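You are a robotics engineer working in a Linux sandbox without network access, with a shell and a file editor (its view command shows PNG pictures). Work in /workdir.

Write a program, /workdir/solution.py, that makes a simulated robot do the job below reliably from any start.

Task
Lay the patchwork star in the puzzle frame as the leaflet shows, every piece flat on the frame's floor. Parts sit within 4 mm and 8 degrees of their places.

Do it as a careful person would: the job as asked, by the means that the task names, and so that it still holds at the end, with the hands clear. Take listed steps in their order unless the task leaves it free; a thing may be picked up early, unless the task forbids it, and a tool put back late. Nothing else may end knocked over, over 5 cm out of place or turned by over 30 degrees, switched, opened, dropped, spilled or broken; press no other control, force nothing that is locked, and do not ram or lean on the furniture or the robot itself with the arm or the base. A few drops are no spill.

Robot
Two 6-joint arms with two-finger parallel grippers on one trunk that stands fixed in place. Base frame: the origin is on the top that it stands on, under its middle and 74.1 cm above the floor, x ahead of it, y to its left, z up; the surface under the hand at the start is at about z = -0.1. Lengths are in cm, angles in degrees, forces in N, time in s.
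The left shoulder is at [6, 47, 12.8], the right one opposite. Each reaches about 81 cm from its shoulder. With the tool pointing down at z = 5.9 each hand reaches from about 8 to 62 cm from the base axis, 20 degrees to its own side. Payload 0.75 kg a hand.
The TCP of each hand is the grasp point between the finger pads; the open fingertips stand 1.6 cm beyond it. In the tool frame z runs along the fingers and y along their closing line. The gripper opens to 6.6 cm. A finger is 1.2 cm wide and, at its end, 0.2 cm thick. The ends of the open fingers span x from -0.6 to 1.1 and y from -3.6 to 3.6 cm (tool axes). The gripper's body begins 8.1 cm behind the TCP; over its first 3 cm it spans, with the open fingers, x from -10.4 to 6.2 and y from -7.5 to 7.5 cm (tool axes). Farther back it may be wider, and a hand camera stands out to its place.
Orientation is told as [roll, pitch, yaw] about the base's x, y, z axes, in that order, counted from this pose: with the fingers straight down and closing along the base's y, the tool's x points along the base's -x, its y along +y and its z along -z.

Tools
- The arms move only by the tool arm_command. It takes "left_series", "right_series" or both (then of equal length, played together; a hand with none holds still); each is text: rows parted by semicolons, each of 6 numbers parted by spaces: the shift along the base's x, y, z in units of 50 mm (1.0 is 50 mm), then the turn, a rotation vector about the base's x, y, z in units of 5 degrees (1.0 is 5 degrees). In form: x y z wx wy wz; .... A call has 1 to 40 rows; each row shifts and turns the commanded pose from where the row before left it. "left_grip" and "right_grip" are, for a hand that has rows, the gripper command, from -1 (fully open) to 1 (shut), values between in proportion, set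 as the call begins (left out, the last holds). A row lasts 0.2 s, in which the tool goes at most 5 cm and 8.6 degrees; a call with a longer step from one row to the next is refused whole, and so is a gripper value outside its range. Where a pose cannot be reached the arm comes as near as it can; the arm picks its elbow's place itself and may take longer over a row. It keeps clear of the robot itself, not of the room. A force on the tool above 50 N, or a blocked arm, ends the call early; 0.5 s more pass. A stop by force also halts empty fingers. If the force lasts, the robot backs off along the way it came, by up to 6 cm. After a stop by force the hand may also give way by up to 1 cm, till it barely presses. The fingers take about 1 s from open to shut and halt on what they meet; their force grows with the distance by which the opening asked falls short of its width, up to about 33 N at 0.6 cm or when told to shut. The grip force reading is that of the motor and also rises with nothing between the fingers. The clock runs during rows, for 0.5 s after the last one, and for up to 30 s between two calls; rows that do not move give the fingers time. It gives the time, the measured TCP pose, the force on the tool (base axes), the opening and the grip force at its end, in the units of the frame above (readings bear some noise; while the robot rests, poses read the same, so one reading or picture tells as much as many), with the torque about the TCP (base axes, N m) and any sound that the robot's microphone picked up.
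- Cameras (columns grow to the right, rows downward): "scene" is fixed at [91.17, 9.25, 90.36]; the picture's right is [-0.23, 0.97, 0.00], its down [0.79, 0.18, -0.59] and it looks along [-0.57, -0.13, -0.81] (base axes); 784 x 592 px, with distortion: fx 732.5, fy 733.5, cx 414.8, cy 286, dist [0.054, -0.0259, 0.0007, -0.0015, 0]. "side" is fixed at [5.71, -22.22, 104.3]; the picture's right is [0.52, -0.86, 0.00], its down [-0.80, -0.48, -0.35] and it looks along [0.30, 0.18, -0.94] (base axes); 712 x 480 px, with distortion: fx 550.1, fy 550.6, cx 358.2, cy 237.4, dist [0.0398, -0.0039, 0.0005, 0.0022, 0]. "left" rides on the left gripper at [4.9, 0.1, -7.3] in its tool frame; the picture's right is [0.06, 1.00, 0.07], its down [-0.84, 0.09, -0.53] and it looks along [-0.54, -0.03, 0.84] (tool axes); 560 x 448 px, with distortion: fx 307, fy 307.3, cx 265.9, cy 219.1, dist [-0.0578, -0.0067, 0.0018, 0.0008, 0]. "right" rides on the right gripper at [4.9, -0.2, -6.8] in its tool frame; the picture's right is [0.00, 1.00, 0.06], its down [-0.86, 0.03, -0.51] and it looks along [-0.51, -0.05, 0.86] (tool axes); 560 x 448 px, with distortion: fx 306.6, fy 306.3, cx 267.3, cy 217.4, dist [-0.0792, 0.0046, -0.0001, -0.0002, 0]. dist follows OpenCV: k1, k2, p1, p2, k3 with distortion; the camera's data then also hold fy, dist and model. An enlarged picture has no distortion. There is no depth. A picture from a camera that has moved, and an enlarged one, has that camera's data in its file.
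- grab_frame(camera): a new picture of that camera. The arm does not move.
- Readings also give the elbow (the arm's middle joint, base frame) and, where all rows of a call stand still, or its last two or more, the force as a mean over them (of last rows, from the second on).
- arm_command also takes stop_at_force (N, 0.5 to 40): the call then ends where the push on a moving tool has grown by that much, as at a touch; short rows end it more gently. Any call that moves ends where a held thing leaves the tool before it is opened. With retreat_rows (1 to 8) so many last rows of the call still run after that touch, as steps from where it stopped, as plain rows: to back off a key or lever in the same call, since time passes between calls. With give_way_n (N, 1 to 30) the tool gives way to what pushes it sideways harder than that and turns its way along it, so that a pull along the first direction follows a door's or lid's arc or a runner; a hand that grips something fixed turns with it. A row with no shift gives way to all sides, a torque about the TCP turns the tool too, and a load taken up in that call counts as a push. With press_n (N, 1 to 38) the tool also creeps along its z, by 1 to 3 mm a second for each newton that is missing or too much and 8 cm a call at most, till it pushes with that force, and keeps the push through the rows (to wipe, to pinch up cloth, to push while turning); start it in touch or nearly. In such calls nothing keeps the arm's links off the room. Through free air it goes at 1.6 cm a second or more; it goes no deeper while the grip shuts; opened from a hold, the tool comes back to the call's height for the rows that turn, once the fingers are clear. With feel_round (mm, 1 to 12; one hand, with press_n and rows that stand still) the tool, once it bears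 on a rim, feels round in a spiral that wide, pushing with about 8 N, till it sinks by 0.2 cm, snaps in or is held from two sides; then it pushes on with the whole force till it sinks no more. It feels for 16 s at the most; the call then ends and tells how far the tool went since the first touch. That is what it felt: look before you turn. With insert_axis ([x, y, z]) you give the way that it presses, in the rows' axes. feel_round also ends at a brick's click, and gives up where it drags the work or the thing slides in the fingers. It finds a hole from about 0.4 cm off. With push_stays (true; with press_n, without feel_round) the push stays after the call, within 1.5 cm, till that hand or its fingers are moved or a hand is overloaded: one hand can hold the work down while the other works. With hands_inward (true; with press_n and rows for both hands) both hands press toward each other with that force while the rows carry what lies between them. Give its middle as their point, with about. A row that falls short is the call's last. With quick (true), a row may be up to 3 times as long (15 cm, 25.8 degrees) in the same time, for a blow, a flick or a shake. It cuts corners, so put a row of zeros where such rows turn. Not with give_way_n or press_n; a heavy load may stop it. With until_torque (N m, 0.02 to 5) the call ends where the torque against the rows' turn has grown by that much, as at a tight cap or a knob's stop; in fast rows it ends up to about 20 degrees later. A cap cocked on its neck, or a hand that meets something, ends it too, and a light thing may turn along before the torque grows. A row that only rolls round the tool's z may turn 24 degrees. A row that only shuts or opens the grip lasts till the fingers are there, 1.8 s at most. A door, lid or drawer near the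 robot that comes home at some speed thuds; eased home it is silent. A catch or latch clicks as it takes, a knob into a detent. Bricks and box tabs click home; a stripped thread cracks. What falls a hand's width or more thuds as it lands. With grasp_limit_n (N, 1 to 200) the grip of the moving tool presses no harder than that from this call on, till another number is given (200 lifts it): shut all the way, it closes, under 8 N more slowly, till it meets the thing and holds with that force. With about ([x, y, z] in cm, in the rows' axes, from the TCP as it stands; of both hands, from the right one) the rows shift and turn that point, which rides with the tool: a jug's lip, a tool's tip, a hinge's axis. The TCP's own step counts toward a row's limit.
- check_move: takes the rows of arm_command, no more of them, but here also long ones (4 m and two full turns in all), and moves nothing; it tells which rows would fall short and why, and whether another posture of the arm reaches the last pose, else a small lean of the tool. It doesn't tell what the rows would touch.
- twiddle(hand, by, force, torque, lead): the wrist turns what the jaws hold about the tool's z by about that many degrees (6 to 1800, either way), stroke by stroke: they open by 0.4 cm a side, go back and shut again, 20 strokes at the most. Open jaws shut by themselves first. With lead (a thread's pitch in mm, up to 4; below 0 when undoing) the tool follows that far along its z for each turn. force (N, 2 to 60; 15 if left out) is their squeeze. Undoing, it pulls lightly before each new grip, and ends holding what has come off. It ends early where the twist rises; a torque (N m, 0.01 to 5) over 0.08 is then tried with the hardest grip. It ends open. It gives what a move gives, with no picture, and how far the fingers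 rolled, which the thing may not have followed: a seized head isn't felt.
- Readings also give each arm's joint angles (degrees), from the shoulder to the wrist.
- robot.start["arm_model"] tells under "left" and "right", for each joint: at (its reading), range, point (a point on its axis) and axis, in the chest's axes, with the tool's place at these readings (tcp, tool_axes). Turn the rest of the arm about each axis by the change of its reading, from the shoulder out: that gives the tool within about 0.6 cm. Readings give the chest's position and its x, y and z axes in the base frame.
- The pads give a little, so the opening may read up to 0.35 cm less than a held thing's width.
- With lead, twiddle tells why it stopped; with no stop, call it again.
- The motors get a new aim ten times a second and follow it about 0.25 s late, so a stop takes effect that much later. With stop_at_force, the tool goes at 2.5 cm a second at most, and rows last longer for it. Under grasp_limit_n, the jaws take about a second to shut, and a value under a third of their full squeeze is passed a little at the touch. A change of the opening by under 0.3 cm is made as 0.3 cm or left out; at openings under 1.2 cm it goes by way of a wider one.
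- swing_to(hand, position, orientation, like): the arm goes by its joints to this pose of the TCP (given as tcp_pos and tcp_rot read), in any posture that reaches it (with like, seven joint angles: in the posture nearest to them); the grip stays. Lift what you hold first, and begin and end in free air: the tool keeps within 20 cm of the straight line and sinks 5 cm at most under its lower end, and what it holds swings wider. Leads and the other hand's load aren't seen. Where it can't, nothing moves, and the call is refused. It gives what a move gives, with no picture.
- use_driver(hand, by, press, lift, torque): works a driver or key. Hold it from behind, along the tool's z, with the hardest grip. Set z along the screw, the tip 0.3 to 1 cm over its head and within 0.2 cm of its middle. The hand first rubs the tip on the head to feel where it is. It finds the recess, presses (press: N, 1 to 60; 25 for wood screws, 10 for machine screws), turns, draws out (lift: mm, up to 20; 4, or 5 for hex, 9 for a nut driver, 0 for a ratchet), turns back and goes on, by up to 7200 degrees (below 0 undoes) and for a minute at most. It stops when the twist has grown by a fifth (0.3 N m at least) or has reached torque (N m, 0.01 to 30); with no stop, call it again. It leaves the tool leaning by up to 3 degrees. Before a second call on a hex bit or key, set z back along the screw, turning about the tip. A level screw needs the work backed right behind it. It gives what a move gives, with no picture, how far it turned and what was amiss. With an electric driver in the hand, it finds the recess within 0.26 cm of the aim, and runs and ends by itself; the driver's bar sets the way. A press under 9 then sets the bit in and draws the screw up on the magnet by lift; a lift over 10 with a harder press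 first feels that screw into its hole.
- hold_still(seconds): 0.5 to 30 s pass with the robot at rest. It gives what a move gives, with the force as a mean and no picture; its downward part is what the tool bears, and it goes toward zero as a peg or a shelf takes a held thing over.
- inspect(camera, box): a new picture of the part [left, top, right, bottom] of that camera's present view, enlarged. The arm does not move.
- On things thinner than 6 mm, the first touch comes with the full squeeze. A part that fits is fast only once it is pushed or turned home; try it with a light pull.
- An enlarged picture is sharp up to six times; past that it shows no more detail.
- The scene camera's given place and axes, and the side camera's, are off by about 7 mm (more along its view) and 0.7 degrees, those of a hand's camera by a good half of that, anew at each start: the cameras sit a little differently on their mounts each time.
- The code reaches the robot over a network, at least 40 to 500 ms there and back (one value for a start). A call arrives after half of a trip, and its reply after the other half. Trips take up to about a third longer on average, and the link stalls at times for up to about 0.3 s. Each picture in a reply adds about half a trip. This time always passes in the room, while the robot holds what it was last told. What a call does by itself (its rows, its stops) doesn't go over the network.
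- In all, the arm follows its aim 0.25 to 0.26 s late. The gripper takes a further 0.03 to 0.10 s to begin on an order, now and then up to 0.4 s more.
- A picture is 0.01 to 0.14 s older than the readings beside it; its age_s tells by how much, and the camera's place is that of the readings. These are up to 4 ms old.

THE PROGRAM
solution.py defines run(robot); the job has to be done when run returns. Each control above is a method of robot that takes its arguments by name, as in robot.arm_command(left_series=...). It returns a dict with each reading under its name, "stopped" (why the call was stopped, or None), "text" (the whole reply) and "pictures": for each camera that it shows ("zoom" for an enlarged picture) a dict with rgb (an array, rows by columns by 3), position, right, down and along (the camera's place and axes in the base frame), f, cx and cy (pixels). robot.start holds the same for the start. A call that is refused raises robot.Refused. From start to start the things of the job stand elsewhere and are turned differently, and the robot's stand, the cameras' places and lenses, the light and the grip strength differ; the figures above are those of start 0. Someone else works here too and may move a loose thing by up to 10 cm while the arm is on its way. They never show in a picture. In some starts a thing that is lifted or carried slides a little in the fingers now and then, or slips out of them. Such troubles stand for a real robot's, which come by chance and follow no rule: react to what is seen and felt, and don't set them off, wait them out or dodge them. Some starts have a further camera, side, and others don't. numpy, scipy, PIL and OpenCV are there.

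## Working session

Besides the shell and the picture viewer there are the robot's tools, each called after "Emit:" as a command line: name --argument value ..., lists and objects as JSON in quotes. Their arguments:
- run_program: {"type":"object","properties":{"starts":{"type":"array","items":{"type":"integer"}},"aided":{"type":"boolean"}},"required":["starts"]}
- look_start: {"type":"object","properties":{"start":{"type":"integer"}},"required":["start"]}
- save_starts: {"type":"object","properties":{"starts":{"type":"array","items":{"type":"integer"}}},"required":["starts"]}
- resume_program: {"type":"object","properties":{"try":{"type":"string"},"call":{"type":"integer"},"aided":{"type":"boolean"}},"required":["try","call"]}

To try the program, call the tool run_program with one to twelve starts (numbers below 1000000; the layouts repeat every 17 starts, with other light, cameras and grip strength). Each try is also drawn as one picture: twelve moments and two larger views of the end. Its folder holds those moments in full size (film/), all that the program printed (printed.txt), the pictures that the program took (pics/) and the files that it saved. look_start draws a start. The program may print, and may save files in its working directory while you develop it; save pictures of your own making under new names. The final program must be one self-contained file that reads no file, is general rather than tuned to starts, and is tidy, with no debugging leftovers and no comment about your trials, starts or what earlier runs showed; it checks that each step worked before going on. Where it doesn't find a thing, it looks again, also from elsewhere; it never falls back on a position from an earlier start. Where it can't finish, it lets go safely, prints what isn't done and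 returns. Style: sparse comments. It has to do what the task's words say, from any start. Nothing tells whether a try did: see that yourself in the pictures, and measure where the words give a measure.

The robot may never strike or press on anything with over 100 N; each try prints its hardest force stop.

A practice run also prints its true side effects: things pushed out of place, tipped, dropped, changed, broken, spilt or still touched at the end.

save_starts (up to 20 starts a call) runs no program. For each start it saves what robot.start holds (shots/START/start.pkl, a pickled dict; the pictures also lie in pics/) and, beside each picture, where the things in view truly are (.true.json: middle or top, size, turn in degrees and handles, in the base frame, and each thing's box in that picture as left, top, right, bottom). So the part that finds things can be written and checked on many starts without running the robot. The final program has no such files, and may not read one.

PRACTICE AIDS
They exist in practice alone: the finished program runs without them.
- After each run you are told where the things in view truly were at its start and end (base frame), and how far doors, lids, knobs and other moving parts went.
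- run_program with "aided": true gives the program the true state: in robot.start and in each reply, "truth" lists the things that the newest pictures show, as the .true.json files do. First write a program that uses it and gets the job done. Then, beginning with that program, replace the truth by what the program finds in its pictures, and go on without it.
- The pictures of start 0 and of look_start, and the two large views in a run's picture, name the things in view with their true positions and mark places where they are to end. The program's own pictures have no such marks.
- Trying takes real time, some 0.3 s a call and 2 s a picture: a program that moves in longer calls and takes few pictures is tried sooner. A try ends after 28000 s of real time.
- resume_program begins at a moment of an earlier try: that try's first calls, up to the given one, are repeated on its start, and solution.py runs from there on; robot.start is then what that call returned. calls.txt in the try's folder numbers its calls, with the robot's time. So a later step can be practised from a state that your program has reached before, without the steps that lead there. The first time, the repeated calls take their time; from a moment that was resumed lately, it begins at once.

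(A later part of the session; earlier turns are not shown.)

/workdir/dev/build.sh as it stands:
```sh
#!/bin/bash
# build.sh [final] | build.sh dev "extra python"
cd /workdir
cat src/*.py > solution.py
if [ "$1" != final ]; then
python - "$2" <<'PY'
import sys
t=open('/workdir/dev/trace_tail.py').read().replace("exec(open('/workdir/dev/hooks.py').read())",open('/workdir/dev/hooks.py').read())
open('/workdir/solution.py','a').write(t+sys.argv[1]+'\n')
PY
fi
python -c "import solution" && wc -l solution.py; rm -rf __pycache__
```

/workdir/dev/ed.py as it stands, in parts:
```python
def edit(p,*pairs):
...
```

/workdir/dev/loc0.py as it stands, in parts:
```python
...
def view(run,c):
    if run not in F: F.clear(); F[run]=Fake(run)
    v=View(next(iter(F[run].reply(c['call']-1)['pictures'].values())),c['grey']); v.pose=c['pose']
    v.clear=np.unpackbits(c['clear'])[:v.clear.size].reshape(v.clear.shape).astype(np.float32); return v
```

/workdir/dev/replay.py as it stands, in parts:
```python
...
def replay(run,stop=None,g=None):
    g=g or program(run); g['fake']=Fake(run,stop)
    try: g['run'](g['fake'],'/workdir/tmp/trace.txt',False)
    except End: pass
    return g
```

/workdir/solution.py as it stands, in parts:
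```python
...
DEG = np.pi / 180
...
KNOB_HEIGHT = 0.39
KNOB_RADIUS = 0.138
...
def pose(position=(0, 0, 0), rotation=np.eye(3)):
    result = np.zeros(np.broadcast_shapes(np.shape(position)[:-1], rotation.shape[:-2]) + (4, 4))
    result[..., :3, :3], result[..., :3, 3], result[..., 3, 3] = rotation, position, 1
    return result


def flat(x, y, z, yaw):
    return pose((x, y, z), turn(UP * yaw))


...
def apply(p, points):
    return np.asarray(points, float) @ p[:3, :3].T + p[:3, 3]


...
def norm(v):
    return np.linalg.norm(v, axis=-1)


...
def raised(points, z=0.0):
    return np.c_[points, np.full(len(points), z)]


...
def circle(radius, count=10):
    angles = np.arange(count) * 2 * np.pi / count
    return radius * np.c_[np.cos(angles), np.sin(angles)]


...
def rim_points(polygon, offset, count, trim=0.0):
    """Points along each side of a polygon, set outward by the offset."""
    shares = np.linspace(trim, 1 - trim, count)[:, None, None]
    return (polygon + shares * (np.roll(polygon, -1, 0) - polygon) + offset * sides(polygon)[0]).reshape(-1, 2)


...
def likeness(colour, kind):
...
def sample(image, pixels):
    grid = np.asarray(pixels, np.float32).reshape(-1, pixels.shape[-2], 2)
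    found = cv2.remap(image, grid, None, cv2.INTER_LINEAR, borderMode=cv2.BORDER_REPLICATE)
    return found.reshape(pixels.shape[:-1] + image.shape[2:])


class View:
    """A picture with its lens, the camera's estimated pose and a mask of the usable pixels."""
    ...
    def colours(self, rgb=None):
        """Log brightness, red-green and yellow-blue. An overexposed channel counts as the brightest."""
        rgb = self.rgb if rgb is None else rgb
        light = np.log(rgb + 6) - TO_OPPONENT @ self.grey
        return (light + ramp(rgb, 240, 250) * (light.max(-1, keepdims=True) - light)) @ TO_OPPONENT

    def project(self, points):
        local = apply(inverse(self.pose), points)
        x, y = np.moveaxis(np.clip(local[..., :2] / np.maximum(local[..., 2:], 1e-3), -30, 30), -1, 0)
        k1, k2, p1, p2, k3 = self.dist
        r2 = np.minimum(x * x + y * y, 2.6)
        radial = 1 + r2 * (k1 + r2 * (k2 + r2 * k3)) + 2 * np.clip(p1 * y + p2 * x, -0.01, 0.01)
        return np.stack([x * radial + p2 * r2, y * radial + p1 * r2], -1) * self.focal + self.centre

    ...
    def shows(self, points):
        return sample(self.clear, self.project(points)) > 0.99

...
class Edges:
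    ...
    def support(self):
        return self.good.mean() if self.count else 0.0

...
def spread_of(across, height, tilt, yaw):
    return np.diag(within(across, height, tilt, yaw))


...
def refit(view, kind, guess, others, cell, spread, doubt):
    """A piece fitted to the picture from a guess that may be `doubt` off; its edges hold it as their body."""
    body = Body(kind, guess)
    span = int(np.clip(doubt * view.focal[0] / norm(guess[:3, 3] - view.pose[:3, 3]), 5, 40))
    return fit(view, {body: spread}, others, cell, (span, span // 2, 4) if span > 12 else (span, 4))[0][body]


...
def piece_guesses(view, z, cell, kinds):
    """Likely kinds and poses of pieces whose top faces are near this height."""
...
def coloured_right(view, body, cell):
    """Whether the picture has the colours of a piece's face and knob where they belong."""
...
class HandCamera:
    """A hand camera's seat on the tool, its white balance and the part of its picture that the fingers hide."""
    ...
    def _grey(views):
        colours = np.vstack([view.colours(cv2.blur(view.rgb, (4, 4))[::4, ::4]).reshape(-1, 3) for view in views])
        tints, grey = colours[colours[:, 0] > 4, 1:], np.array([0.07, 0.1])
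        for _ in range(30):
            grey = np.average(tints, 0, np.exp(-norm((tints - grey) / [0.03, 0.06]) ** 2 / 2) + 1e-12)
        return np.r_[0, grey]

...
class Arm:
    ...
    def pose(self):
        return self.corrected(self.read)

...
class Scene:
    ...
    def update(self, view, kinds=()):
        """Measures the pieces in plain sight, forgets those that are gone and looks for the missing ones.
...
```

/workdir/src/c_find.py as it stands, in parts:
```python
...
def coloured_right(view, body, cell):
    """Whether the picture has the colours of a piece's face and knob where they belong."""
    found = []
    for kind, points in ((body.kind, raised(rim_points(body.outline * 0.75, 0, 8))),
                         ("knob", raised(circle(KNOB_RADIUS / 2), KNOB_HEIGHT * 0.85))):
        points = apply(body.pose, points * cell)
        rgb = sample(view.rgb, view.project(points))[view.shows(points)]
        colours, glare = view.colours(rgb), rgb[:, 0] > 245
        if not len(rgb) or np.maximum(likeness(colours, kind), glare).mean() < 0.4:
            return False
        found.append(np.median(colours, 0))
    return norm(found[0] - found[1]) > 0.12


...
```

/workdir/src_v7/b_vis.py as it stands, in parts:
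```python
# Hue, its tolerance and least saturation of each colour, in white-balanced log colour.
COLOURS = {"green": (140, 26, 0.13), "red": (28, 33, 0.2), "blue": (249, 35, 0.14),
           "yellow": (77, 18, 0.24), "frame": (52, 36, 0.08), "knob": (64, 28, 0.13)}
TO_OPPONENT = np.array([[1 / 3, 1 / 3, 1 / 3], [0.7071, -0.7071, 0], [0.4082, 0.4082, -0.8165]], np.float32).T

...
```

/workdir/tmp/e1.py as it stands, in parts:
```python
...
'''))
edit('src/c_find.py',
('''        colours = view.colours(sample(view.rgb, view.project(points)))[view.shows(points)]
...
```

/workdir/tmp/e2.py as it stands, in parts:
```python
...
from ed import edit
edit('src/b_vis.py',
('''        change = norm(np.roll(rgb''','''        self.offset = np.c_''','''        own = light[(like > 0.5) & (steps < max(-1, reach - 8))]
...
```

```bash
cd /workdir; cat > dev/y.py <<'E'
import glob,json,cv2,numpy as np,sys
g={}; exec(open('/workdir/solution.py').read(),g); globals().update(g)
np.set_printoptions(precision=2,suppress=True,linewidth=200)
d='/workdir/runs/034_start250001'
files=sorted([f for f in glob.glob(d+'/pics/*.png') if '/000_' not in f],key=lambda f:int(f.split('/')[-1].split('_')[0]))
def pic(i): return dict(json.load(open(files[i][:-4]+'.json')),rgb=cv2.imread(files[i])[...,::-1].copy())
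grey=HandCamera._grey([View(pic(i)) for i in range(11,18)]); print(files[11][-14:],files[171][-14:],grey)
cell=4.23
for i in (166,167,171,172,173,179,181,184,193,195,196,197,198):
    v=View(pic(i),grey)
    G=list(piece_guesses(v,1.4,cell,['yellow']))
    guess=G[0][1] if G else flat(40.5,-32.6,1.4,-121*DEG)
    e=refit(v,'yellow',guess,[],cell,spread_of(1,1,4,10),1.5); b=e.body
    out=[]
    for kind, points in (('yellow', raised(rim_points(b.outline * 0.75, 0, 8))),("knob", raised(circle(KNOB_RADIUS / 2), KNOB_HEIGHT * 0.85))):
        rgb=sample(v.rgb,v.project(apply(b.pose,points*cell))); c=v.colours(rgb); m=np.median(c,0)
        out+=[np.median(rgb,0).round(),'hue %.0f sat %.2f like %.2f'%(np.arctan2(m[2],m[1])/DEG,np.hypot(*m[1:]),likeness(c,kind).mean())]
    print(i,len(G),'sup %.2f'%e.support(),coloured_right(v,b,cell),*out)
E
python dev/y.py
```

```text
/035_right.png /917_right.png [0.   0.01 0.06]
166 4 sup 1.00 True [229. 221.  89.] hue 89 sat 0.67 like 1.00 [232. 234. 164.] hue 95 sat 0.22 like 0.40
167 4 sup 1.00 False [232. 229. 108.] hue 90 sat 0.54 like 0.92 [234. 241. 175.] hue 100 sat 0.18 like 0.22
171 4 sup 1.00 False [228. 221.  92.] hue 89 sat 0.64 like 0.99 [229. 234. 166.] hue 97 sat 0.20 like 0.20
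172 4 sup 1.00 True [246. 244. 116.] hue 90 sat 0.53 like 0.96 [247. 252. 184.] hue 91 sat 0.19 like 0.64
173 4 sup 1.00 False [232. 223.  90.] hue 88 sat 0.66 like 1.00 [233. 237. 167.] hue 95 sat 0.21 like 0.28
179 4 sup 1.00 False [216. 207.  87.] hue 89 sat 0.64 like 1.00 [216. 220. 156.] hue 96 sat 0.21 like 0.27
181 4 sup 1.00 False [230. 227. 107.] hue 90 sat 0.53 like 0.91 [231. 239. 174.] hue 101 sat 0.18 like 0.21
184 4 sup 1.00 False [223. 215.  87.] hue 88 sat 0.66 like 1.00 [223. 229. 161.] hue 97 sat 0.21 like 0.18
193 4 sup 1.00 False [230. 221.  93.] hue 89 sat 0.64 like 1.00 [231. 236. 167.] hue 98 sat 0.20 like 0.19
195 4 sup 1.00 True [232. 223.  90.] hue 89 sat 0.67 like 1.00 [234. 236. 165.] hue 95 sat 0.22 like 0.42
196 4 sup 1.00 False [228. 226. 106.] hue 90 sat 0.54 like 0.92 [230. 239. 174.] hue 102 sat 0.18 like 0.14
197 4 sup 1.00 False [213. 206.  86.] hue 89 sat 0.64 like 1.00 [214. 218. 154.] hue 97 sat 0.21 like 0.25
198 4 sup 1.00 False [213. 211.  97.] hue 90 sat 0.54 like 0.93 [214. 219. 158.] hue 96 sat 0.19 like 0.40
```

```bash
cd /workdir; cp solution.py tmp/final_v7.py; dev/build.sh dev; cp solution.py tmp/dev_v7.py; cp tmp/final_v7.py solution.py; cd dev; cat > cstat.py <<'E'
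import sys,glob,pickle,io,contextlib,numpy as np, replay as R
part=int(sys.argv[1]); runs={}
for f in sorted(glob.glob('/workdir/runs/0[23]*/rec.pkl')): r=f.split('/')[-2]; runs[r.split('start')[1]]=r
rows=[]
for run in list(runs.values())[part::2]:
    g={}; exec(compile(open('/workdir/tmp/dev_v7.py').read(),'x','exec'),g); old=g['coloured_right']; oldm=g['Scene'].measure; st={}
    def cr(view,body,cell):
        r=old(view,body,cell)
        if st.get('in'):
            o=[]
            for kind,pts in ((body.kind,g['raised'](g['rim_points'](body.outline*.75,0,8))),('knob',g['raised'](g['circle'](.069),.39*.85))):
                p=g['apply'](body.pose,pts*cell); rgb=g['sample'](view.rgb,view.project(p))[view.shows(p)]
                o+=[rgb,view.colours(rgb)]
            rows.append((run,body.kind,r,body.pose[:3,3].copy(),view.grey.copy(),view.rgb[...,0].max(),*o))
        return r
    def me(s,*a):
        st['in']=1; r=oldm(s,*a); st['in']=0; return r
    g['coloured_right']=cr; g['Scene'].measure=me; n=len(rows)
    try:
        with contextlib.redirect_stdout(io.StringIO()): R.replay(run,52,g)
    except Exception as e: print(run,repr(e)); del rows[n:]; continue
    P=g['_G']['job'].scene.pieces
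    rows[n:]=[r+(any(p.kind==r[1] and np.linalg.norm(p.pose[:3,3]-r[3])<1.5 for p in P),) for r in rows[n:]]
pickle.dump(rows,open(f'/workdir/tmp/cstat{part}.pkl','wb')); print(len(rows),len({r[0] for r in rows}))
E
(OMP_NUM_THREADS=1 timeout 570 python cstat.py 0 & OMP_NUM_THREADS=1 timeout 570 python cstat.py 1; wait)
```

```text
1982 solution.py
3217 25
3618 28
```

```bash
cd /workdir/dev; cat > cstat2.py <<'E'
import pickle,numpy as np
g={}; exec(open('/workdir/solution.py').read(),g); L=g['likeness']
rows=sum((pickle.load(open(f'/workdir/tmp/cstat{i}.pkl','rb')) for i in (0,1)),[]); rows=[r for r in rows if len(r[6]) and len(r[8])]
np.set_printoptions(precision=2,suppress=True,linewidth=200); Q=[0,0.5,5,50,95,99.5,100]
def hs(c): m=np.median(c,0); return np.degrees(np.arctan2(m[2],m[1])),np.hypot(*m[1:])
for k in g['COUNTS']:
    T=[r for r in rows if r[1]==k and r[-1]]; F=[r for r in rows if r[1]==k and not r[-1]]
    a=np.array([hs(r[7]) for r in T]); b=np.array([hs(r[9]) for r in T])
    print(k,'true',len(T),'rejected',sum(not r[2] for r in T),'| false',len(F),'accepted',sum(bool(r[2]) for r in F))
    print('  face hue',np.percentile((a[:,0]+60)%360-60,Q).round(),'sat',np.percentile(a[:,1],Q))
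    print('  knob hue',np.percentile(b[:,0],Q).round(),'sat',np.percentile(b[:,1],Q),'diff',np.percentile([np.linalg.norm(np.median(r[7],0)-np.median(r[9],0)) for r in T],Q[:3]))
E
python cstat2.py
```

```text
yellow true 398 rejected 0 | false 23 accepted 5
  face hue [72. 72. 73. 81. 87. 90. 90.] sat [0.32 0.36 0.44 0.67 1.06 1.31 1.42]
  knob hue [60. 60. 61. 73. 87. 90. 90.] sat [0.11 0.12 0.17 0.27 0.41 0.44 0.47] diff [0.2  0.22 0.29]
green true 1594 rejected 8 | false 5 accepted 1
  face hue [124. 125. 129. 141. 151. 157. 169.] sat [0.16 0.19 0.25 0.33 0.42 0.49 0.51]
  knob hue [55. 56. 59. 70. 81. 93. 97.] sat [0.1  0.13 0.18 0.3  0.45 0.52 0.57] diff [0.27 0.3  0.38]
red true 1526 rejected 0 | false 33 accepted 9
  face hue [11. 12. 18. 33. 51. 54. 55.] sat [0.31 0.37 0.48 0.65 0.88 0.99 1.07]
  knob hue [55. 56. 59. 68. 77. 78. 79.] sat [0.18 0.21 0.24 0.32 0.44 0.5  0.53] diff [0.25 0.36 0.47]
blue true 1590 rejected 0 | false 11 accepted 0
  face hue [242. 242. 244. 249. 254. 255. 257.] sat [0.24 0.29 0.37 0.5  0.59 0.64 0.67]
  knob hue [56. 57. 60. 69. 78. 90. 91.] sat [0.14 0.16 0.21 0.29 0.41 0.47 0.49] diff [0.49 0.55 0.71]
white true 1492 rejected 0 | false 147 accepted 34
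  face hue [-60. -56. -31. 207. 270. 292. 297.] sat [0.   0.   0.   0.01 0.05 0.12 0.14]
  knob hue [56. 58. 61. 69. 76. 87. 90.] sat [0.14 0.17 0.21 0.29 0.4  0.47 0.5 ] diff [0.26 0.29 0.36]
```

```bash
cd /workdir/dev; cat > e_.py <<'E'
from ed import edit
edit('src/b_vis.py',
('''COLOURS = {"green": (140, 26, 0.13), "red": (28, 33, 0.2), "blue": (249, 35, 0.14),
           "yellow": (77, 18, 0.24), "frame": (52, 36, 0.08), "knob": (64, 28, 0.13)}
''','''COLOURS = {"green": (140, 26, 0.13), "red": (28, 33, 0.2), "blue": (249, 35, 0.14), "yellow": (80, 21, 0.22),
           "frame": (52, 36, 0.08), "knob": (64, 28, 0.13), "lit knob": (78, 40, 0.08)}
'''))
edit('src/c_find.py',
('''("knob", raised(circle(KNOB_RADIUS / 2), KNOB_HEIGHT * 0.85))''','''("lit knob", raised(circle(KNOB_RADIUS / 2), KNOB_HEIGHT * 0.85))'''))
E
python e_.py; cd ..; dev/build.sh final; python dev/y.py | cut -c1-24 | tr '\n' ';'; echo; python - <<'E'
import pickle,numpy as np
g={}; exec(open('/workdir/solution.py').read(),g); L=g['likeness']
rows=sum((pickle.load(open(f'/workdir/tmp/cstat{i}.pkl','rb')) for i in (0,1)),[]); rows=[r for r in rows if len(r[6]) and len(r[8])]
def ok(r): return all(np.maximum(L(c,k),rgb[:,0]>245).mean()>=0.4 for k,rgb,c in ((r[1],r[6],r[7]),('lit knob',r[8],r[9]))) and np.linalg.norm(np.median(r[7],0)-np.median(r[9],0))>0.12
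for k in g['COUNTS']:
    T=[r for r in rows if r[1]==k and r[-1]]; F=[r for r in rows if r[1]==k and not r[-1]]
    print(k,'true rejected',sum(not r[2] for r in T),'->',sum(not ok(r) for r in T),'| false accepted',sum(bool(r[2]) for r in F),'->',sum(ok(r) for r in F),'of',len(F))
for r in rows:
    if not r[-1] and ok(r) and not r[2]:
        m=np.median(r[9],0); print(r[0],r[1],r[3].round(),'knob hue %.0f sat %.2f'%(np.degrees(np.arctan2(m[2],m[1])),np.hypot(*m[1:])))
E
```

```text
1874 solution.py
/035_right.png /917_righ;166 4 sup 1.00 True [229;167 4 sup 1.00 True [232;171 4 sup 1.00 True [228;172 4 sup 1.00 True [246;173 4 sup 1.00 True [232;179 4 sup 1.00 True [216;181 4 sup 1.00 True [230;184 4 sup 1.00 True [223;193 4 sup 1.00 True [230;195 4 sup 1.00 True [232;196 4 sup 1.00 True [228;197 4 sup 1.00 True [213;198 4 sup 1.00 True [213;
yellow true rejected 0 -> 0 | false accepted 5 -> 11 of 23
green true rejected 8 -> 1 | false accepted 1 -> 4 of 5
red true rejected 0 -> 0 | false accepted 9 -> 12 of 33
blue true rejected 0 -> 0 | false accepted 0 -> 0 of 11
white true rejected 0 -> 0 | false accepted 34 -> 43 of 147
021_start18 white [ 58. -14.   1.] knob hue 74 sat 0.09
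025_start44 white [ 52. -24.   1.] knob hue 63 sat 0.09
025_start46 white [61. 10.  0.] knob hue 81 sat 0.10
027_start36 red [-14. -16.   1.] knob hue 71 sat 0.09
028_start51 green [14. 25.  1.] knob hue 110 sat 0.10
028_start51 green [14. 25.  1.] knob hue 110 sat 0.10
028_start51 yellow [ 45. -27.   1.] knob hue 91 sat 0.12
028_start51 yellow [ 46. -27.   1.] knob hue 91 sat 0.12
028_start51 green [14. 24.  1.] knob hue 102 sat 0.10
028_start51 yellow [ 46. -27.   1.] knob hue 94 sat 0.12
028_start51 yellow [ 46. -27.   1.] knob hue 94 sat 0.12
030_start73 yellow [ 63. -28.   1.] knob hue 79 sat 0.78
030_start73 white [60. -2.  1.] knob hue 99 sat 0.02
025_start43 white [58. 14.  0.] knob hue 69 sat 0.08
025_start43 red [-15. -30.   1.] knob hue 62 sat 0.07
025_start43 red [-15.  -9.   1.] knob hue 56 sat 0.10
025_start49 white [58.  6.  1.] knob hue 45 sat 0.08
028_start58 white [56. 31.  1.] knob hue 78 sat 0.09
030_start62 yellow [ 65. -20.   1.] knob hue 33 sat 0.03
030_start77 white [ 56. -14.   1.] knob hue 123 sat 0.25
031_start1007 red [-16. -11.   1.] knob hue 61 sat 0.09
031_start1016 white [56. 20.  1.] knob hue 69 sat 0.11
```

```bash
cd /workdir/dev; cat > e_.py <<'E'
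from ed import edit
edit('src/b_vis.py',('"yellow": (80, 21, 0.22)','"yellow": (80, 21, 0.24)'),('"lit knob": (78, 40, 0.08)','"lit knob": (99, 19, 0.07)'))
edit('src/c_find.py',
('''    for kind, points in ((body.kind, raised(rim_points(body.outline * 0.75, 0, 8))),
                         ("lit knob", raised(circle(KNOB_RADIUS / 2), KNOB_HEIGHT * 0.85))):
''','''    for kinds, points in (([body.kind], raised(rim_points(body.outline * 0.75, 0, 8))),
                          (["knob", "lit knob"], raised(circle(KNOB_RADIUS / 2), KNOB_HEIGHT * 0.85))):
'''),
('''np.maximum(likeness(colours, kind), glare).mean() < 0.4''','''np.max([glare, *(likeness(colours, kind) for kind in kinds)], 0).mean() < 0.4'''))
E
python e_.py; cd ..; dev/build.sh final; awk 'length>120' solution.py | wc -l; python dev/y.py | grep -c True; python - <<'E'
import pickle,numpy as np
g={}; exec(open('/workdir/solution.py').read(),g); L=g['likeness']
rows=sum((pickle.load(open(f'/workdir/tmp/cstat{i}.pkl','rb')) for i in (0,1)),[]); rows=[r for r in rows if len(r[6]) and len(r[8])]
def ok(r): return all(np.max([rgb[:,0]>245,*(L(c,k) for k in ks)],0).mean()>=0.4 for ks,rgb,c in (([r[1]],r[6],r[7]),(['knob','lit knob'],r[8],r[9]))) and np.linalg.norm(np.median(r[7],0)-np.median(r[9],0))>0.12
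for k in g['COUNTS']:
    real=lambda r:r[-1] or r[0]=='028_start51' and r[3][0]<50 and k in('green','yellow')
    T=[r for r in rows if r[1]==k and real(r)]; F=[r for r in rows if r[1]==k and not real(r)]
    print(k,'true rejected',sum(not r[2] for r in T),'->',sum(not ok(r) for r in T),'| false accepted',sum(bool(r[2]) for r in F),'->',sum(ok(r) for r in F),'of',len(F))
E
rm -rf src_v8; cp -r src src_v8
```

```text
1874 solution.py
0
13
yellow true rejected 4 -> 0 | false accepted 4 -> 5 of 18
green true rejected 12 -> 1 | false accepted 0 -> 0 of 0
red true rejected 0 -> 0 | false accepted 9 -> 9 of 33
blue true rejected 0 -> 0 | false accepted 0 -> 0 of 11
white true rejected 0 -> 0 | false accepted 34 -> 38 of 147
```

Emit:
run_program --starts '[250001,34003,34005,34007,34008,34009,34011,34012,34013,34014,34015,34016]'

```text
start 250001: the program ran to its end; ended at 1646 s after 870 calls; force stops 0; side effects: none; picture: runs/035_start250001/film.png
truly, at the start (base frame, cm): puzzle frame middle [37.1, -4.1, 1.0], turned 17.0 degrees; large square middle [40.5, -32.6, 1.8], turned -121.0 degrees; red triangle middle [27.5, 35.7, 1.8], turned -47.0 degrees; red triangle middle [37.0, 24.1, 1.8], turned -163.0 degrees; red triangle middle [42.9, 16.4, 1.8], turned -88.0 degrees; red triangle middle [36.4, 18.9, 1.8], turned -17.0 degrees; blue triangle middle [28.5, 18.6, 1.8], turned 26.0 degrees; blue triangle middle [37.0, 31.0, 1.8], turned -175.0 degrees; blue triangle middle [44.0, 26.0, 1.8], turned -60.0 degrees; blue triangle middle [44.0, -43.2, 1.8], turned -145.0 degrees; large triangle middle [21.1, -35.4, 1.8], turned 108.0 degrees; large triangle middle [25.2, -48.7, 1.8], turned 1.0 degrees; large triangle middle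 [29.9, -31.3, 1.8], turned 66.0 degrees; large triangle middle [30.0, -47.2, 1.8], turned 144.0 degrees; small square middle [12.3, 16.4, 1.3], turned 60.0 degrees; small square middle [37.5, -45.6, 1.8], turned 32.0 degrees
truly, at the end (base frame, cm): puzzle frame middle [36.3, -3.6, 1.0], turned 17.0 degrees; large square middle [36.2, -3.6, 2.6], turned -163.0 degrees; red triangle middle [40.1, -9.1, 2.6], turned -163.0 degrees; red triangle middle [30.8, -7.3, 2.6], turned 107.0 degrees; red triangle middle [41.8, 0.4, 2.6], turned -73.0 degrees; red triangle middle [32.3, 1.9, 2.6], turned 17.0 degrees; blue triangle middle [36.5, 3.3, 2.6], turned 106.0 degrees; blue triangle middle [29.5, -3.3, 2.6], turned -163.0 degrees; blue triangle middle [43.1, -3.9, 2.6], turned 17.0 degrees; blue triangle middle [36.1, -10.4, 2.6], turned -73.0 degrees; large triangle middle [28.2, -6.0, 2.6], turned 152.0 degrees; large triangle middle [44.4, -1.0, 2.6], turned -28.0 degrees; large triangle middle [33.7, 4.5, 2.6], turned 62.0 degrees; large triangle middle [38.7, -11.7, 2.6], turned -118.0 degrees; small square middle [28.4, 0.7, 2.6], turned 16.0 degrees; small square middle [32.0, -11.6, 2.6], turned 17.0 degrees
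The star is laid.

start 34003: the program ran to its end; ended at 1937 s after 916 calls; force stops 0; side effects: none; picture: runs/035_start34003/film.png
truly, at the start (base frame, cm): puzzle frame middle [26.4, 1.2, 0.3], turned -151.0 degrees; large square middle [41.6, -21.0, 1.1], turned 91.0 degrees; blue triangle middle [44.3, 19.7, 1.1], turned -85.0 degrees; blue triangle middle [36.4, 37.2, 1.1], turned 91.0 degrees; blue triangle middle [44.9, 27.1, 1.1], turned 116.0 degrees; blue triangle middle [44.0, -31.4, 1.1], turned -126.0 degrees; red triangle middle [28.9, 40.2, 1.1], turned 159.0 degrees; red triangle middle [28.9, 25.3, 1.1], turned 76.0 degrees; red triangle middle [38.0, 31.8, 1.1], turned 0.0 degrees; red triangle middle [42.4, -37.2, 1.1], turned 86.0 degrees; large triangle middle [22.4, -25.2, 1.1], turned 164.0 degrees; large triangle middle [12.0, -32.1, 0.6], turned 132.0 degrees; large triangle middle [29.9, -21.9, 1.1], turned 127.0 degrees; large triangle middle [32.5, -36.9, 1.1], turned -76.0 degrees; small square middle [28.4, 31.8, 1.1], turned -165.0 degrees; small square middle [35.7, 24.6, 1.1], turned 68.0 degrees
truly, at the end (base frame, cm): puzzle frame middle [25.9, 2.6, 0.3], turned -151.0 degrees; large square middle [25.9, 2.4, 1.9], turned 119.0 degrees; blue triangle middle [30.5, 7.4, 1.9], turned -61.0 degrees; blue triangle middle [21.0, 7.2, 1.9], turned 30.0 degrees; blue triangle middle [21.5, -2.4, 1.9], turned 119.0 degrees; blue triangle middle [30.9, -1.9, 1.9], turned -151.0 degrees; red triangle middle [19.3, 1.5, 1.9], turned -151.0 degrees; red triangle middle [24.8, 9.2, 1.9], turned 119.0 degrees; red triangle middle [32.5, 3.8, 1.9], turned 29.0 degrees; red triangle middle [27.3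, -4.0, 1.9], turned -61.0 degrees; large triangle middle [18.6, -1.5, 1.9], turned 164.0 degrees; large triangle middle [33.4, 6.6, 1.9], turned -16.0 degrees; large triangle middle [22.0, 10.0, 1.9], turned 74.0 degrees; large triangle middle [30.1, -4.8, 1.9], turned -106.0 degrees; small square middle [17.3, 5.1, 1.9], turned -151.0 degrees; small square middle [28.5, 11.2, 1.9], turned 29.0 degrees
The star is laid.

start 34005: the program ran to its end; ended at 1562 s after 879 calls; force stops 0; side effects: none; picture: runs/035_start34005/film.png
truly, at the start (base frame, cm): puzzle frame middle [35.2, -15.5, 0.9], turned -90.0 degrees; large square middle [38.5, -38.7, 1.7], turned 172.0 degrees; red triangle middle [34.1, 23.8, 1.7], turned -169.0 degrees; red triangle middle [39.7, 15.9, 1.7], turned 131.0 degrees; red triangle middle [31.4, 9.8, 1.7], turned 72.0 degrees; red triangle middle [41.1, -53.5, 1.7], turned 81.0 degrees; blue triangle middle [16.9, 5.0, 1.2], turned -35.0 degrees; blue triangle middle [38.8, 24.1, 1.7], turned 134.0 degrees; blue triangle middle [46.2, 15.2, 1.7], turned 144.0 degrees; blue triangle middle [40.7, -49.3, 1.7], turned -128.0 degrees; large triangle middle [13.0, -30.5, 1.2], turned -51.0 degrees; large triangle middle [19.8, -52.8, 1.7], turned 153.0 degrees; large triangle middle [25.8, -36.7, 1.7], turned 55.0 degrees; large triangle middle [25.6, -51.9, 1.7], turned 114.0 degrees; small square middle [44.6, 4.7, 1.7], turned 114.0 degrees; small square middle [37.5, 7.8, 1.7], turned 22.0 degrees
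truly, at the end (base frame, cm): puzzle frame middle [35.6, -14.9, 0.9], turned -91.0 degrees; large square middle [35.5, -15.1, 2.6], turned 180.0 degrees; red triangle middle [42.4, -12.7, 2.6], turned -90.0 degrees; red triangle middle [33.4, -8.1, 2.6], turned 0.0 degrees; red triangle middle [28.8, -17.2, 2.6], turned 89.0 degrees; red triangle middle [37.8, -21.7, 2.6], turned 180.0 degrees; blue triangle middle [42.3, -17.3, 2.6], turned -1.0 degrees; blue triangle middle [28.8, -12.5, 2.6], turned 180.0 degrees; blue triangle middle [38.0, -8.2, 2.6], turned 90.0 degrees; blue triangle middle [33.3, -21.6, 2.6], turned -90.0 degrees; large triangle middle [44.5, -15.0, 2.6], turned -46.0 degrees; large triangle middle [35.5, -23.9, 2.6], turned -136.0 degrees; large triangle middle [35.8, -6.0, 2.6], turned 45.0 degrees; large triangle middle [26.6, -14.9, 2.6], turned 135.0 degrees; small square middle [42.2, -21.7, 2.6], turned 0.0 degrees; small square middle [42.4, -8.2, 2.6], turned 0.0 degrees
The star is laid.

start 34007: the program ran to its end; ended at 1445 s after 799 calls; force stops 0; side effects: none; picture: runs/035_start34007/film.png
truly, at the start (base frame, cm): puzzle frame middle [25.9, 6.8, 0.5], turned 8.0 degrees; large square middle [43.8, -24.5, 1.2], turned 66.0 degrees; red triangle middle [39.8, 28.3, 1.2], turned 25.0 degrees; red triangle middle [39.4, 35.7, 1.2], turned 177.0 degrees; red triangle middle [33.0, 45.8, 1.2], turned 45.0 degrees; red triangle middle [36.4, -38.3, 1.2], turned 67.0 degrees; blue triangle middle [26.5, 44.3, 1.2], turned 100.0 degrees; blue triangle middle [25.1, 29.3, 1.2], turned -177.0 degrees; blue triangle middle [31.7, -34.7, 1.2], turned -176.0 degrees; blue triangle middle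 [32.6, 36.3, 1.2], turned 117.0 degrees; large triangle middle [27.2, -16.4, 1.2], turned -28.0 degrees; large triangle middle [20.1, -26.8, 1.2], turned 143.0 degrees; large triangle middle [32.0, -20.0, 1.2], turned 114.0 degrees; large triangle middle [26.2, -29.4, 1.2], turned 113.0 degrees; small square middle [27.2, 36.0, 1.2], turned -96.0 degrees; small square middle [33.0, 30.2, 1.2], turned 22.0 degrees
truly, at the end (base frame, cm): puzzle frame middle [25.7, 7.2, 0.5], turned 8.0 degrees; large square middle [25.8, 7.3, 2.1], turned 98.0 degrees; red triangle middle [31.9, 10.4, 2.1], turned -82.0 degrees; red triangle middle [28.9, 1.0, 2.1], turned -172.0 degrees; red triangle middle [22.6, 13.4, 2.1], turned 8.0 degrees; red triangle middle [19.5, 4.0, 2.1], turned 98.0 degrees; blue triangle middle [27.0, 14.0, 2.1], turned 98.0 degrees; blue triangle middle [19.0, 8.6, 2.1], turned -172.0 degrees; blue triangle middle [24.3, 0.4, 2.1], turned -82.0 degrees; blue triangle middle [32.5, 5.9, 2.1], turned 8.0 degrees; large triangle middle [26.8, -1.5, 2.1], turned -127.0 degrees; large triangle middle [17.0, 6.2, 2.1], turned 143.0 degrees; large triangle middle [34.3, 8.4, 2.1], turned -37.0 degrees; large triangle middle [24.5, 15.8, 2.1], turned 53.0 degrees; small square middle [18.4, 12.8, 2.1], turned -82.0 degrees; small square middle [31.3, 14.6, 2.1], turned 8.0 degrees
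The star is laid.

start 34008: the program ran to its end; ended at 1659 s after 863 calls; force stops 0; side effects: none; picture: runs/035_start34008/film.png
truly, at the start (base frame, cm): puzzle frame middle [37.0, 8.6, 1.1], turned -94.0 degrees; large square middle [44.6, -18.7, 1.9], turned 91.0 degrees; red triangle middle [25.5, 27.5, 1.9], turned 87.0 degrees; red triangle middle [35.9, 34.6, 1.9], turned -159.0 degrees; red triangle middle [43.5, 30.1, 1.9], turned -6.0 degrees; red triangle middle [48.2, -35.4, 1.9], turned 85.0 degrees; blue triangle middle [26.6, 47.5, 1.9], turned 42.0 degrees; blue triangle middle [36.6, 46.0, 1.9], turned -158.0 degrees; blue triangle middle [44.0, 35.4, 1.9], turned -23.0 degrees; blue triangle middle [48.1, -30.0, 1.9], turned -128.0 degrees; large triangle middle [15.9, -17.0, 1.4], turned -12.0 degrees; large triangle middle [10.4, -28.2, 1.4], turned -4.0 degrees; large triangle middle [36.5, -20.5, 1.9], turned -42.0 degrees; large triangle middle [32.8, -31.7, 1.9], turned -174.0 degrees; small square middle [26.1, 38.4, 1.9], turned 83.0 degrees; small square middle [34.3, 30.5, 1.9], turned 177.0 degrees
truly, at the end (base frame, cm): puzzle frame middle [36.9, 7.6, 1.1], turned -92.0 degrees; large square middle [37.0, 7.4, 2.9], turned 178.0 degrees; red triangle middle [39.1, 0.2, 2.9], turned 178.0 degrees; red triangle middle [44.3, 9.8, 2.9], turned -92.0 degrees; red triangle middle [34.8, 14.9, 2.9], turned -3.0 degrees; red triangle middle [29.6, 5.4, 2.9], turned 87.0 degrees; blue triangle middle [39.8, 14.7, 2.9], turned 87.0 degrees; blue triangle middle [29.8, 10.3, 2.9], turned 177.0 degrees; blue triangle middle [44.1, 4.7, 2.9], turned -3.0 degrees; blue triangle middle [34.2, 0.5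, 2.9], turned -92.0 degrees; large triangle middle [37.3, 17.2, 2.9], turned 43.0 degrees; large triangle middle [46.5, 7.3, 2.9], turned -47.0 degrees; large triangle middle [36.5, -2.0, 2.9], turned -137.0 degrees; large triangle middle [27.4, 8.0, 2.9], turned 132.0 degrees; small square middle [30.0, 15.1, 2.9], turned 87.0 degrees; small square middle [44.5, 14.5, 2.9], turned 177.0 degrees
The star is laid.

start 34009: the program ran to its end; ended at 2239 s after 1149 calls; force stops 0; side effects: none; picture: runs/035_start34009/film.png
truly, at the start (base frame, cm): puzzle frame middle [36.7, 5.5, 0.7], turned -88.0 degrees; large square middle [40.7, -19.3, 1.5], turned 122.0 degrees; red triangle middle [16.5, 24.9, 1.1], turned -124.0 degrees; red triangle middle [36.0, 43.8, 1.5], turned -89.0 degrees; red triangle middle [30.7, 27.5, 1.5], turned 2.0 degrees; red triangle middle [46.1, 33.6, 1.5], turned -120.0 degrees; blue triangle middle [38.5, 36.3, 1.5], turned 158.0 degrees; blue triangle middle [47.6, 26.0, 1.5], turned -27.0 degrees; blue triangle middle [44.4, -28.2, 1.5], turned -98.0 degrees; blue triangle middle [42.4, -34.9, 1.5], turned 106.0 degrees; large triangle middle [9.1, -31.3, 1.1], turned -160.0 degrees; large triangle middle [26.7, -33.6, 1.5], turned -49.0 degrees; large triangle middle [28.4, -16.1, 1.5], turned 75.0 degrees; large triangle middle [33.4, -30.2, 1.5], turned -50.0 degrees; small square middle [28.5, 35.0, 1.5], turned 173.0 degrees; small square middle [38.7, 23.6, 1.5], turned 0.0 degrees
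truly, at the end (base frame, cm): puzzle frame middle [36.5, 5.9, 0.7], turned -89.0 degrees; large square middle [36.4, 5.8, 2.6], turned 91.0 degrees; red triangle middle [29.3, 3.2, 2.6], turned 91.0 degrees; red triangle middle [43.7, 8.5, 2.6], turned -89.0 degrees; red triangle middle [33.8, 13.0, 2.6], turned 1.0 degrees; red triangle middle [39.1, -1.3, 2.6], turned -179.0 degrees; blue triangle middle [29.2, 8.3, 2.6], turned -179.0 degrees; blue triangle middle [38.7, 13.2, 2.6], turned 91.0 degrees; blue triangle middle [34.2, -1.5, 2.6], turned -90.0 degrees; blue triangle middle [43.7, 3.6, 2.6], turned 1.0 degrees; large triangle middle [36.1, 15.4, 2.6], turned 46.0 degrees; large triangle middle [46.0, 6.0, 2.6], turned -44.0 degrees; large triangle middle [26.9, 5.6, 2.6], turned 136.0 degrees; large triangle middle [36.7, -3.7, 2.6], turned -134.0 degrees; small square middle [29.1, 12.9, 2.6], turned -179.0 degrees; small square middle [29.4, -1.5, 2.6], turned 1.0 degrees
The star is laid.

start 34011: the program ran to its end; ended at 1787 s after 922 calls; force stops 0; side effects: none; picture: runs/035_start34011/film.png
truly, at the start (base frame, cm): puzzle frame middle [36.0, 1.9, 0.7], turned -175.0 degrees; large square middle [46.0, -27.2, 1.5], turned -125.0 degrees; red triangle middle [42.9, 22.4, 1.5], turned -102.0 degrees; red triangle middle [43.9, 30.2, 1.5], turned 148.0 degrees; red triangle middle [30.4, 38.5, 1.5], turned -67.0 degrees; red triangle middle [45.7, -44.2, 1.5], turned 81.0 degrees; blue triangle middle [29.1, 21.3, 1.5], turned -7.0 degrees; blue triangle middle [22.3, 39.0, 1.5], turned 62.0 degrees; blue triangle middle [34.7, 29.3, 1.5], turned 8.0 degrees; blue triangle middle [46.1, -37.6, 1.5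], turned -118.0 degrees; large triangle middle [20.8, -26.2, 1.0], turned -31.0 degrees; large triangle middle [27.3, -40.5, 1.5], turned -35.0 degrees; large triangle middle [33.6, -29.6, 1.5], turned -141.0 degrees; large triangle middle [35.9, -38.9, 1.5], turned -79.0 degrees; small square middle [23.1, 29.8, 1.5], turned -179.0 degrees; small square middle [35.2, 22.7, 1.5], turned 69.0 degrees
truly, at the end (base frame, cm): puzzle frame middle [36.1, 2.7, 0.7], turned -176.0 degrees; large square middle [36.1, 2.6, 2.4], turned -86.0 degrees; red triangle middle [42.6, 5.4, 2.4], turned -86.0 degrees; red triangle middle [29.6, 0.0, 2.4], turned 93.0 degrees; red triangle middle [33.3, 9.2, 2.4], turned 4.0 degrees; red triangle middle [38.8, -3.8, 2.4], turned -176.0 degrees; blue triangle middle [29.4, 4.4, 2.4], turned -175.0 degrees; blue triangle middle [37.9, 9.4, 2.4], turned 94.0 degrees; blue triangle middle [42.9, 0.8, 2.4], turned 4.0 degrees; blue triangle middle [34.3, -4.2, 2.4], turned -87.0 degrees; large triangle middle [35.4, 11.5, 2.4], turned 49.0 degrees; large triangle middle [44.9, 3.3, 2.4], turned -41.0 degrees; large triangle middle [27.4, 2.1, 2.4], turned 139.0 degrees; large triangle middle [36.7, -6.1, 2.4], turned -131.0 degrees; small square middle [29.0, 8.9, 2.4], turned -176.0 degrees; small square middle [29.9, -4.4, 2.4], turned 93.0 degrees
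The star is laid.

start 34012: the program ran to its end; ended at 1865 s after 976 calls; force stops 0; side effects: none; picture: runs/035_start34012/film.png
truly, at the start (base frame, cm): puzzle frame middle [41.5, -9.2, 0.1], turned -106.0 degrees; large square middle [47.0, -34.2, 0.9], turned 25.0 degrees; red triangle middle [27.7, 32.7, 0.9], turned 127.0 degrees; red triangle middle [40.8, 29.6, 0.9], turned -116.0 degrees; red triangle middle [48.3, 13.5, 0.9], turned -137.0 degrees; red triangle middle [51.0, -49.4, 0.9], turned -67.0 degrees; blue triangle middle [29.8, 13.9, 0.9], turned 46.0 degrees; blue triangle middle [37.3, 23.6, 0.9], turned 168.0 degrees; blue triangle middle [47.5, 21.6, 0.9], turned -161.0 degrees; blue triangle middle [51.5, -41.0, 0.9], turned -82.0 degrees; large triangle middle [14.5, -23.1, 0.4], turned 136.0 degrees; large triangle middle [29.8, -47.8, 0.9], turned 111.0 degrees; large triangle middle [37.2, -34.3, 0.9], turned -154.0 degrees; large triangle middle [36.0, -46.5, 0.9], turned 161.0 degrees; small square middle [29.0, 21.5, 0.9], turned 9.0 degrees; small square middle [36.7, 13.5, 0.9], turned 75.0 degrees
truly, at the end (base frame, cm): puzzle frame middle [40.9, -8.4, 0.1], turned -105.0 degrees; large square middle [40.9, -8.4, 1.7], turned -15.0 degrees; red triangle middle [47.5, -8.2, 1.7], turned -106.0 degrees; red triangle middle [34.1, -8.7, 1.7], turned 75.0 degrees; red triangle middle [40.3, -1.7, 1.7], turned -15.0 degrees; red triangle middle [41.2, -15.1, 1.7], turned 165.0 degrees; blue triangle middle [46.4, -12.2, 1.7], turned -15.0 degrees; blue triangle middle [35.3, -4.6, 1.7], turned 165.0 degrees; blue triangle middle [44.7, -2.9, 1.7], turned 75.0 degrees; blue triangle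 middle [37.0, -14.0, 1.7], turned -105.0 degrees; large triangle middle [32.7, -6.1, 1.7], turned 120.0 degrees; large triangle middle [42.9, -0.2, 1.7], turned 30.0 degrees; large triangle middle [38.5, -16.5, 1.7], turned -150.0 degrees; large triangle middle [49.0, -10.7, 1.7], turned -61.0 degrees; small square middle [33.0, -12.8, 1.7], turned -15.0 degrees; small square middle [36.4, -0.6, 1.7], turned 75.0 degrees
The star is laid.

start 34013: the program ran to its end; ended at 1509 s after 783 calls; force stops 0; side effects: none; picture: runs/035_start34013/film.png
truly, at the start (base frame, cm): puzzle frame middle [38.0, 0.9, 0.5], turned -85.0 degrees; large square middle [40.2, -19.9, 1.3], turned 90.0 degrees; red triangle middle [25.9, 38.1, 1.3], turned -105.0 degrees; red triangle middle [33.3, 33.8, 1.3], turned 38.0 degrees; red triangle middle [32.2, 37.9, 1.3], turned 99.0 degrees; red triangle middle [44.5, -37.6, 1.3], turned -71.0 degrees; blue triangle middle [12.1, 21.0, 0.8], turned -35.0 degrees; blue triangle middle [46.1, 22.8, 1.3], turned -54.0 degrees; blue triangle middle [40.9, 30.1, 1.3], turned 39.0 degrees; blue triangle middle [44.2, -29.8, 1.3], turned -103.0 degrees; large triangle middle [9.2, -19.4, 0.8], turned 122.0 degrees; large triangle middle [20.7, -35.5, 1.3], turned 120.0 degrees; large triangle middle [29.2, -22.3, 1.3], turned 146.0 degrees; large triangle middle [33.4, -35.8, 1.3], turned -56.0 degrees; small square middle [22.6, 31.0, 1.3], turned 27.0 degrees; small square middle [36.6, 20.7, 1.3], turned -35.0 degrees
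truly, at the end (base frame, cm): puzzle frame middle [37.5, 1.5, 0.5], turned -86.0 degrees; large square middle [37.5, 1.5, 2.2], turned 95.0 degrees; red triangle middle [44.1, 4.2, 2.2], turned -84.0 degrees; red triangle middle [34.7, 8.0, 2.2], turned 4.0 degrees; red triangle middle [31.0, -1.3, 2.2], turned 94.0 degrees; red triangle middle [40.1, -5.0, 2.2], turned -176.0 degrees; blue triangle middle [30.7, 3.3, 2.2], turned -176.0 degrees; blue triangle middle [44.4, -0.3, 2.2], turned 4.0 degrees; blue triangle middle [39.4, 8.4, 2.2], turned 94.0 degrees; blue triangle middle [35.7, -5.3, 2.2], turned -86.0 degrees; large triangle middle [28.7, 1.0, 2.2], turned 139.0 degrees; large triangle middle [36.7, 10.4, 2.2], turned 49.0 degrees; large triangle middle [46.4, 2.0, 2.2], turned -41.0 degrees; large triangle middle [38.0, -7.3, 2.2], turned -131.0 degrees; small square middle [30.4, 7.8, 2.2], turned 4.0 degrees; small square middle [31.3, -5.6, 2.2], turned 4.0 degrees
The star is laid.

start 34014: the program ran to its end; ended at 1517 s after 820 calls; force stops 0; side effects: none; picture: runs/035_start34014/film.png
truly, at the start (base frame, cm): puzzle frame middle [39.2, 1.5, 0.7], turned -174.0 degrees; large square middle [46.1, -20.4, 1.6], turned 96.0 degrees; red triangle middle [24.1, 35.9, 1.6], turned -88.0 degrees; red triangle middle [35.5, 31.0, 1.6], turned -88.0 degrees; red triangle middle [27.2, 20.5, 1.6], turned 3.0 degrees; red triangle middle [47.7, -35.2, 1.6], turned 95.0 degrees; blue triangle middle [44.4, 21.9, 1.6], turned 96.0 degrees; blue triangle middle [31.9, 37.3, 1.6], turned 81.0 degrees; blue triangle middle [41.2, 28.6, 1.6], turned 121.0 degrees; blue triangle middle [48.5, -30.4, 1.6], turned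 -164.0 degrees; large triangle middle [14.9, -31.9, 1.0], turned 175.0 degrees; large triangle middle [26.7, -32.9, 1.6], turned 163.0 degrees; large triangle middle [31.4, -24.6, 1.6], turned -166.0 degrees; large triangle middle [33.4, -34.8, 1.6], turned 107.0 degrees; small square middle [24.1, 27.8, 1.6], turned 19.0 degrees; small square middle [36.5, 19.9, 1.6], turned 179.0 degrees
truly, at the end (base frame, cm): puzzle frame middle [38.8, 1.8, 0.7], turned -175.0 degrees; large square middle [38.7, 1.8, 2.5], turned -175.0 degrees; red triangle middle [35.8, 8.5, 2.5], turned 5.0 degrees; red triangle middle [45.5, 4.8, 2.5], turned -85.0 degrees; red triangle middle [32.0, -1.3, 2.5], turned 95.0 degrees; red triangle middle [41.8, -5.0, 2.5], turned -175.0 degrees; blue triangle middle [40.6, 8.9, 2.5], turned 95.0 degrees; blue triangle middle [45.9, 0.0, 2.5], turned 6.0 degrees; blue triangle middle [31.6, 3.4, 2.5], turned -175.0 degrees; blue triangle middle [37.1, -5.4, 2.5], turned -85.0 degrees; large triangle middle [39.5, -7.4, 2.5], turned -130.0 degrees; large triangle middle [29.6, 0.9, 2.5], turned 140.0 degrees; large triangle middle [47.9, 2.7, 2.5], turned -40.0 degrees; large triangle middle [37.9, 11.0, 2.5], turned 50.0 degrees; small square middle [31.3, 8.1, 2.5], turned 5.0 degrees; small square middle [32.5, -5.8, 2.5], turned -175.0 degrees
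The star is laid.

start 34015: the program ran to its end; ended at 1500 s after 833 calls; force stops 0; side effects: none; picture: runs/035_start34015/film.png
truly, at the start (base frame, cm): puzzle frame middle [36.2, -11.5, 0.9], turned 7.0 degrees; large square middle [45.2, -32.4, 1.7], turned 92.0 degrees; red triangle middle [35.9, 22.7, 1.7], turned -88.0 degrees; red triangle middle [47.2, 21.2, 1.7], turned 173.0 degrees; red triangle middle [44.0, 13.8, 1.7], turned 132.0 degrees; red triangle middle [46.5, -49.4, 1.7], turned 126.0 degrees; blue triangle middle [27.3, 13.9, 1.7], turned 109.0 degrees; blue triangle middle [35.5, 30.0, 1.7], turned 146.0 degrees; blue triangle middle [26.3, 30.4, 1.7], turned -21.0 degrees; blue triangle middle [48.9, -41.6, 1.7], turned -88.0 degrees; large triangle middle [28.7, -36.0, 1.7], turned -35.0 degrees; large triangle middle [30.3, -47.8, 1.7], turned -62.0 degrees; large triangle middle [32.2, -34.4, 1.7], turned 137.0 degrees; large triangle middle [36.3, -47.8, 1.7], turned -34.0 degrees; small square middle [27.7, 21.4, 1.7], turned 92.0 degrees; small square middle [37.9, 14.0, 1.7], turned 153.0 degrees
truly, at the end (base frame, cm): puzzle frame middle [36.0, -11.0, 0.9], turned 8.0 degrees; large square middle [36.0, -11.1, 2.7], turned 98.0 degrees; red triangle middle [42.8, -7.9, 2.7], turned -82.0 degrees; red triangle middle [29.3, -14.4, 2.7], turned 97.0 degrees; red triangle middle [32.6, -4.3, 2.7], turned 8.0 degrees; red triangle middle [39.3, -17.8, 2.7], turned -173.0 degrees; blue triangle middle [43.4, -12.5, 2.7], turned 6.0 degrees; blue triangle middle [28.7, -9.6, 2.7], turned -172.0 degrees; blue triangle middle [37.5, -3.6, 2.7], turned 95.0 degrees; blue triangle middle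 [34.6, -18.4, 2.7], turned -83.0 degrees; large triangle middle [34.6, -1.7, 2.7], turned 53.0 degrees; large triangle middle [37.3, -20.4, 2.7], turned -128.0 degrees; large triangle middle [26.7, -12.3, 2.7], turned 143.0 degrees; large triangle middle [45.4, -9.8, 2.7], turned -37.0 degrees; small square middle [28.1, -4.9, 2.7], turned 98.0 degrees; small square middle [42.2, -3.1, 2.7], turned -172.0 degrees
The star is laid.

start 34016: the program ran to its end; ended at 1455 s after 821 calls; force stops 0; side effects: none; picture: runs/035_start34016/film.png
truly, at the start (base frame, cm): puzzle frame middle [37.1, -4.1, 1.0], turned 17.0 degrees; large square middle [40.5, -32.6, 1.8], turned -121.0 degrees; red triangle middle [27.5, 35.7, 1.8], turned -47.0 degrees; red triangle middle [37.0, 24.1, 1.8], turned -163.0 degrees; red triangle middle [42.9, 16.4, 1.8], turned -88.0 degrees; red triangle middle [36.4, 18.9, 1.8], turned -17.0 degrees; blue triangle middle [28.5, 18.6, 1.8], turned 26.0 degrees; blue triangle middle [37.0, 31.0, 1.8], turned -175.0 degrees; blue triangle middle [44.0, 26.0, 1.8], turned -60.0 degrees; blue triangle middle [44.0, -43.2, 1.8], turned -145.0 degrees; large triangle middle [21.1, -35.4, 1.8], turned 108.0 degrees; large triangle middle [25.2, -48.7, 1.8], turned 1.0 degrees; large triangle middle [29.9, -31.3, 1.8], turned 66.0 degrees; large triangle middle [30.0, -47.2, 1.8], turned 144.0 degrees; small square middle [12.3, 16.4, 1.3], turned 60.0 degrees; small square middle [37.5, -45.6, 1.8], turned 32.0 degrees
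truly, at the end (base frame, cm): puzzle frame middle [36.6, -3.8, 1.0], turned 16.0 degrees; large square middle [36.6, -3.8, 2.6], turned -164.0 degrees; red triangle middle [40.4, -9.4, 2.6], turned -165.0 degrees; red triangle middle [31.0, -7.7, 2.6], turned 106.0 degrees; red triangle middle [42.2, 0.1, 2.6], turned -74.0 degrees; red triangle middle [32.7, 1.7, 2.6], turned 16.0 degrees; blue triangle middle [36.9, 2.9, 2.6], turned 106.0 degrees; blue triangle middle [29.8, -3.6, 2.6], turned -164.0 degrees; blue triangle middle [43.4, -4.2, 2.6], turned 16.0 degrees; blue triangle middle [36.3, -10.6, 2.6], turned -74.0 degrees; large triangle middle [28.5, -6.3, 2.6], turned 151.0 degrees; large triangle middle [34.2, 4.3, 2.6], turned 61.0 degrees; large triangle middle [44.7, -1.4, 2.6], turned -29.0 degrees; large triangle middle [38.9, -12.0, 2.6], turned -119.0 degrees; small square middle [28.6, 0.6, 2.6], turned 16.0 degrees; small square middle [32.2, -11.8, 2.6], turned 16.0 degrees
The star is laid.
```

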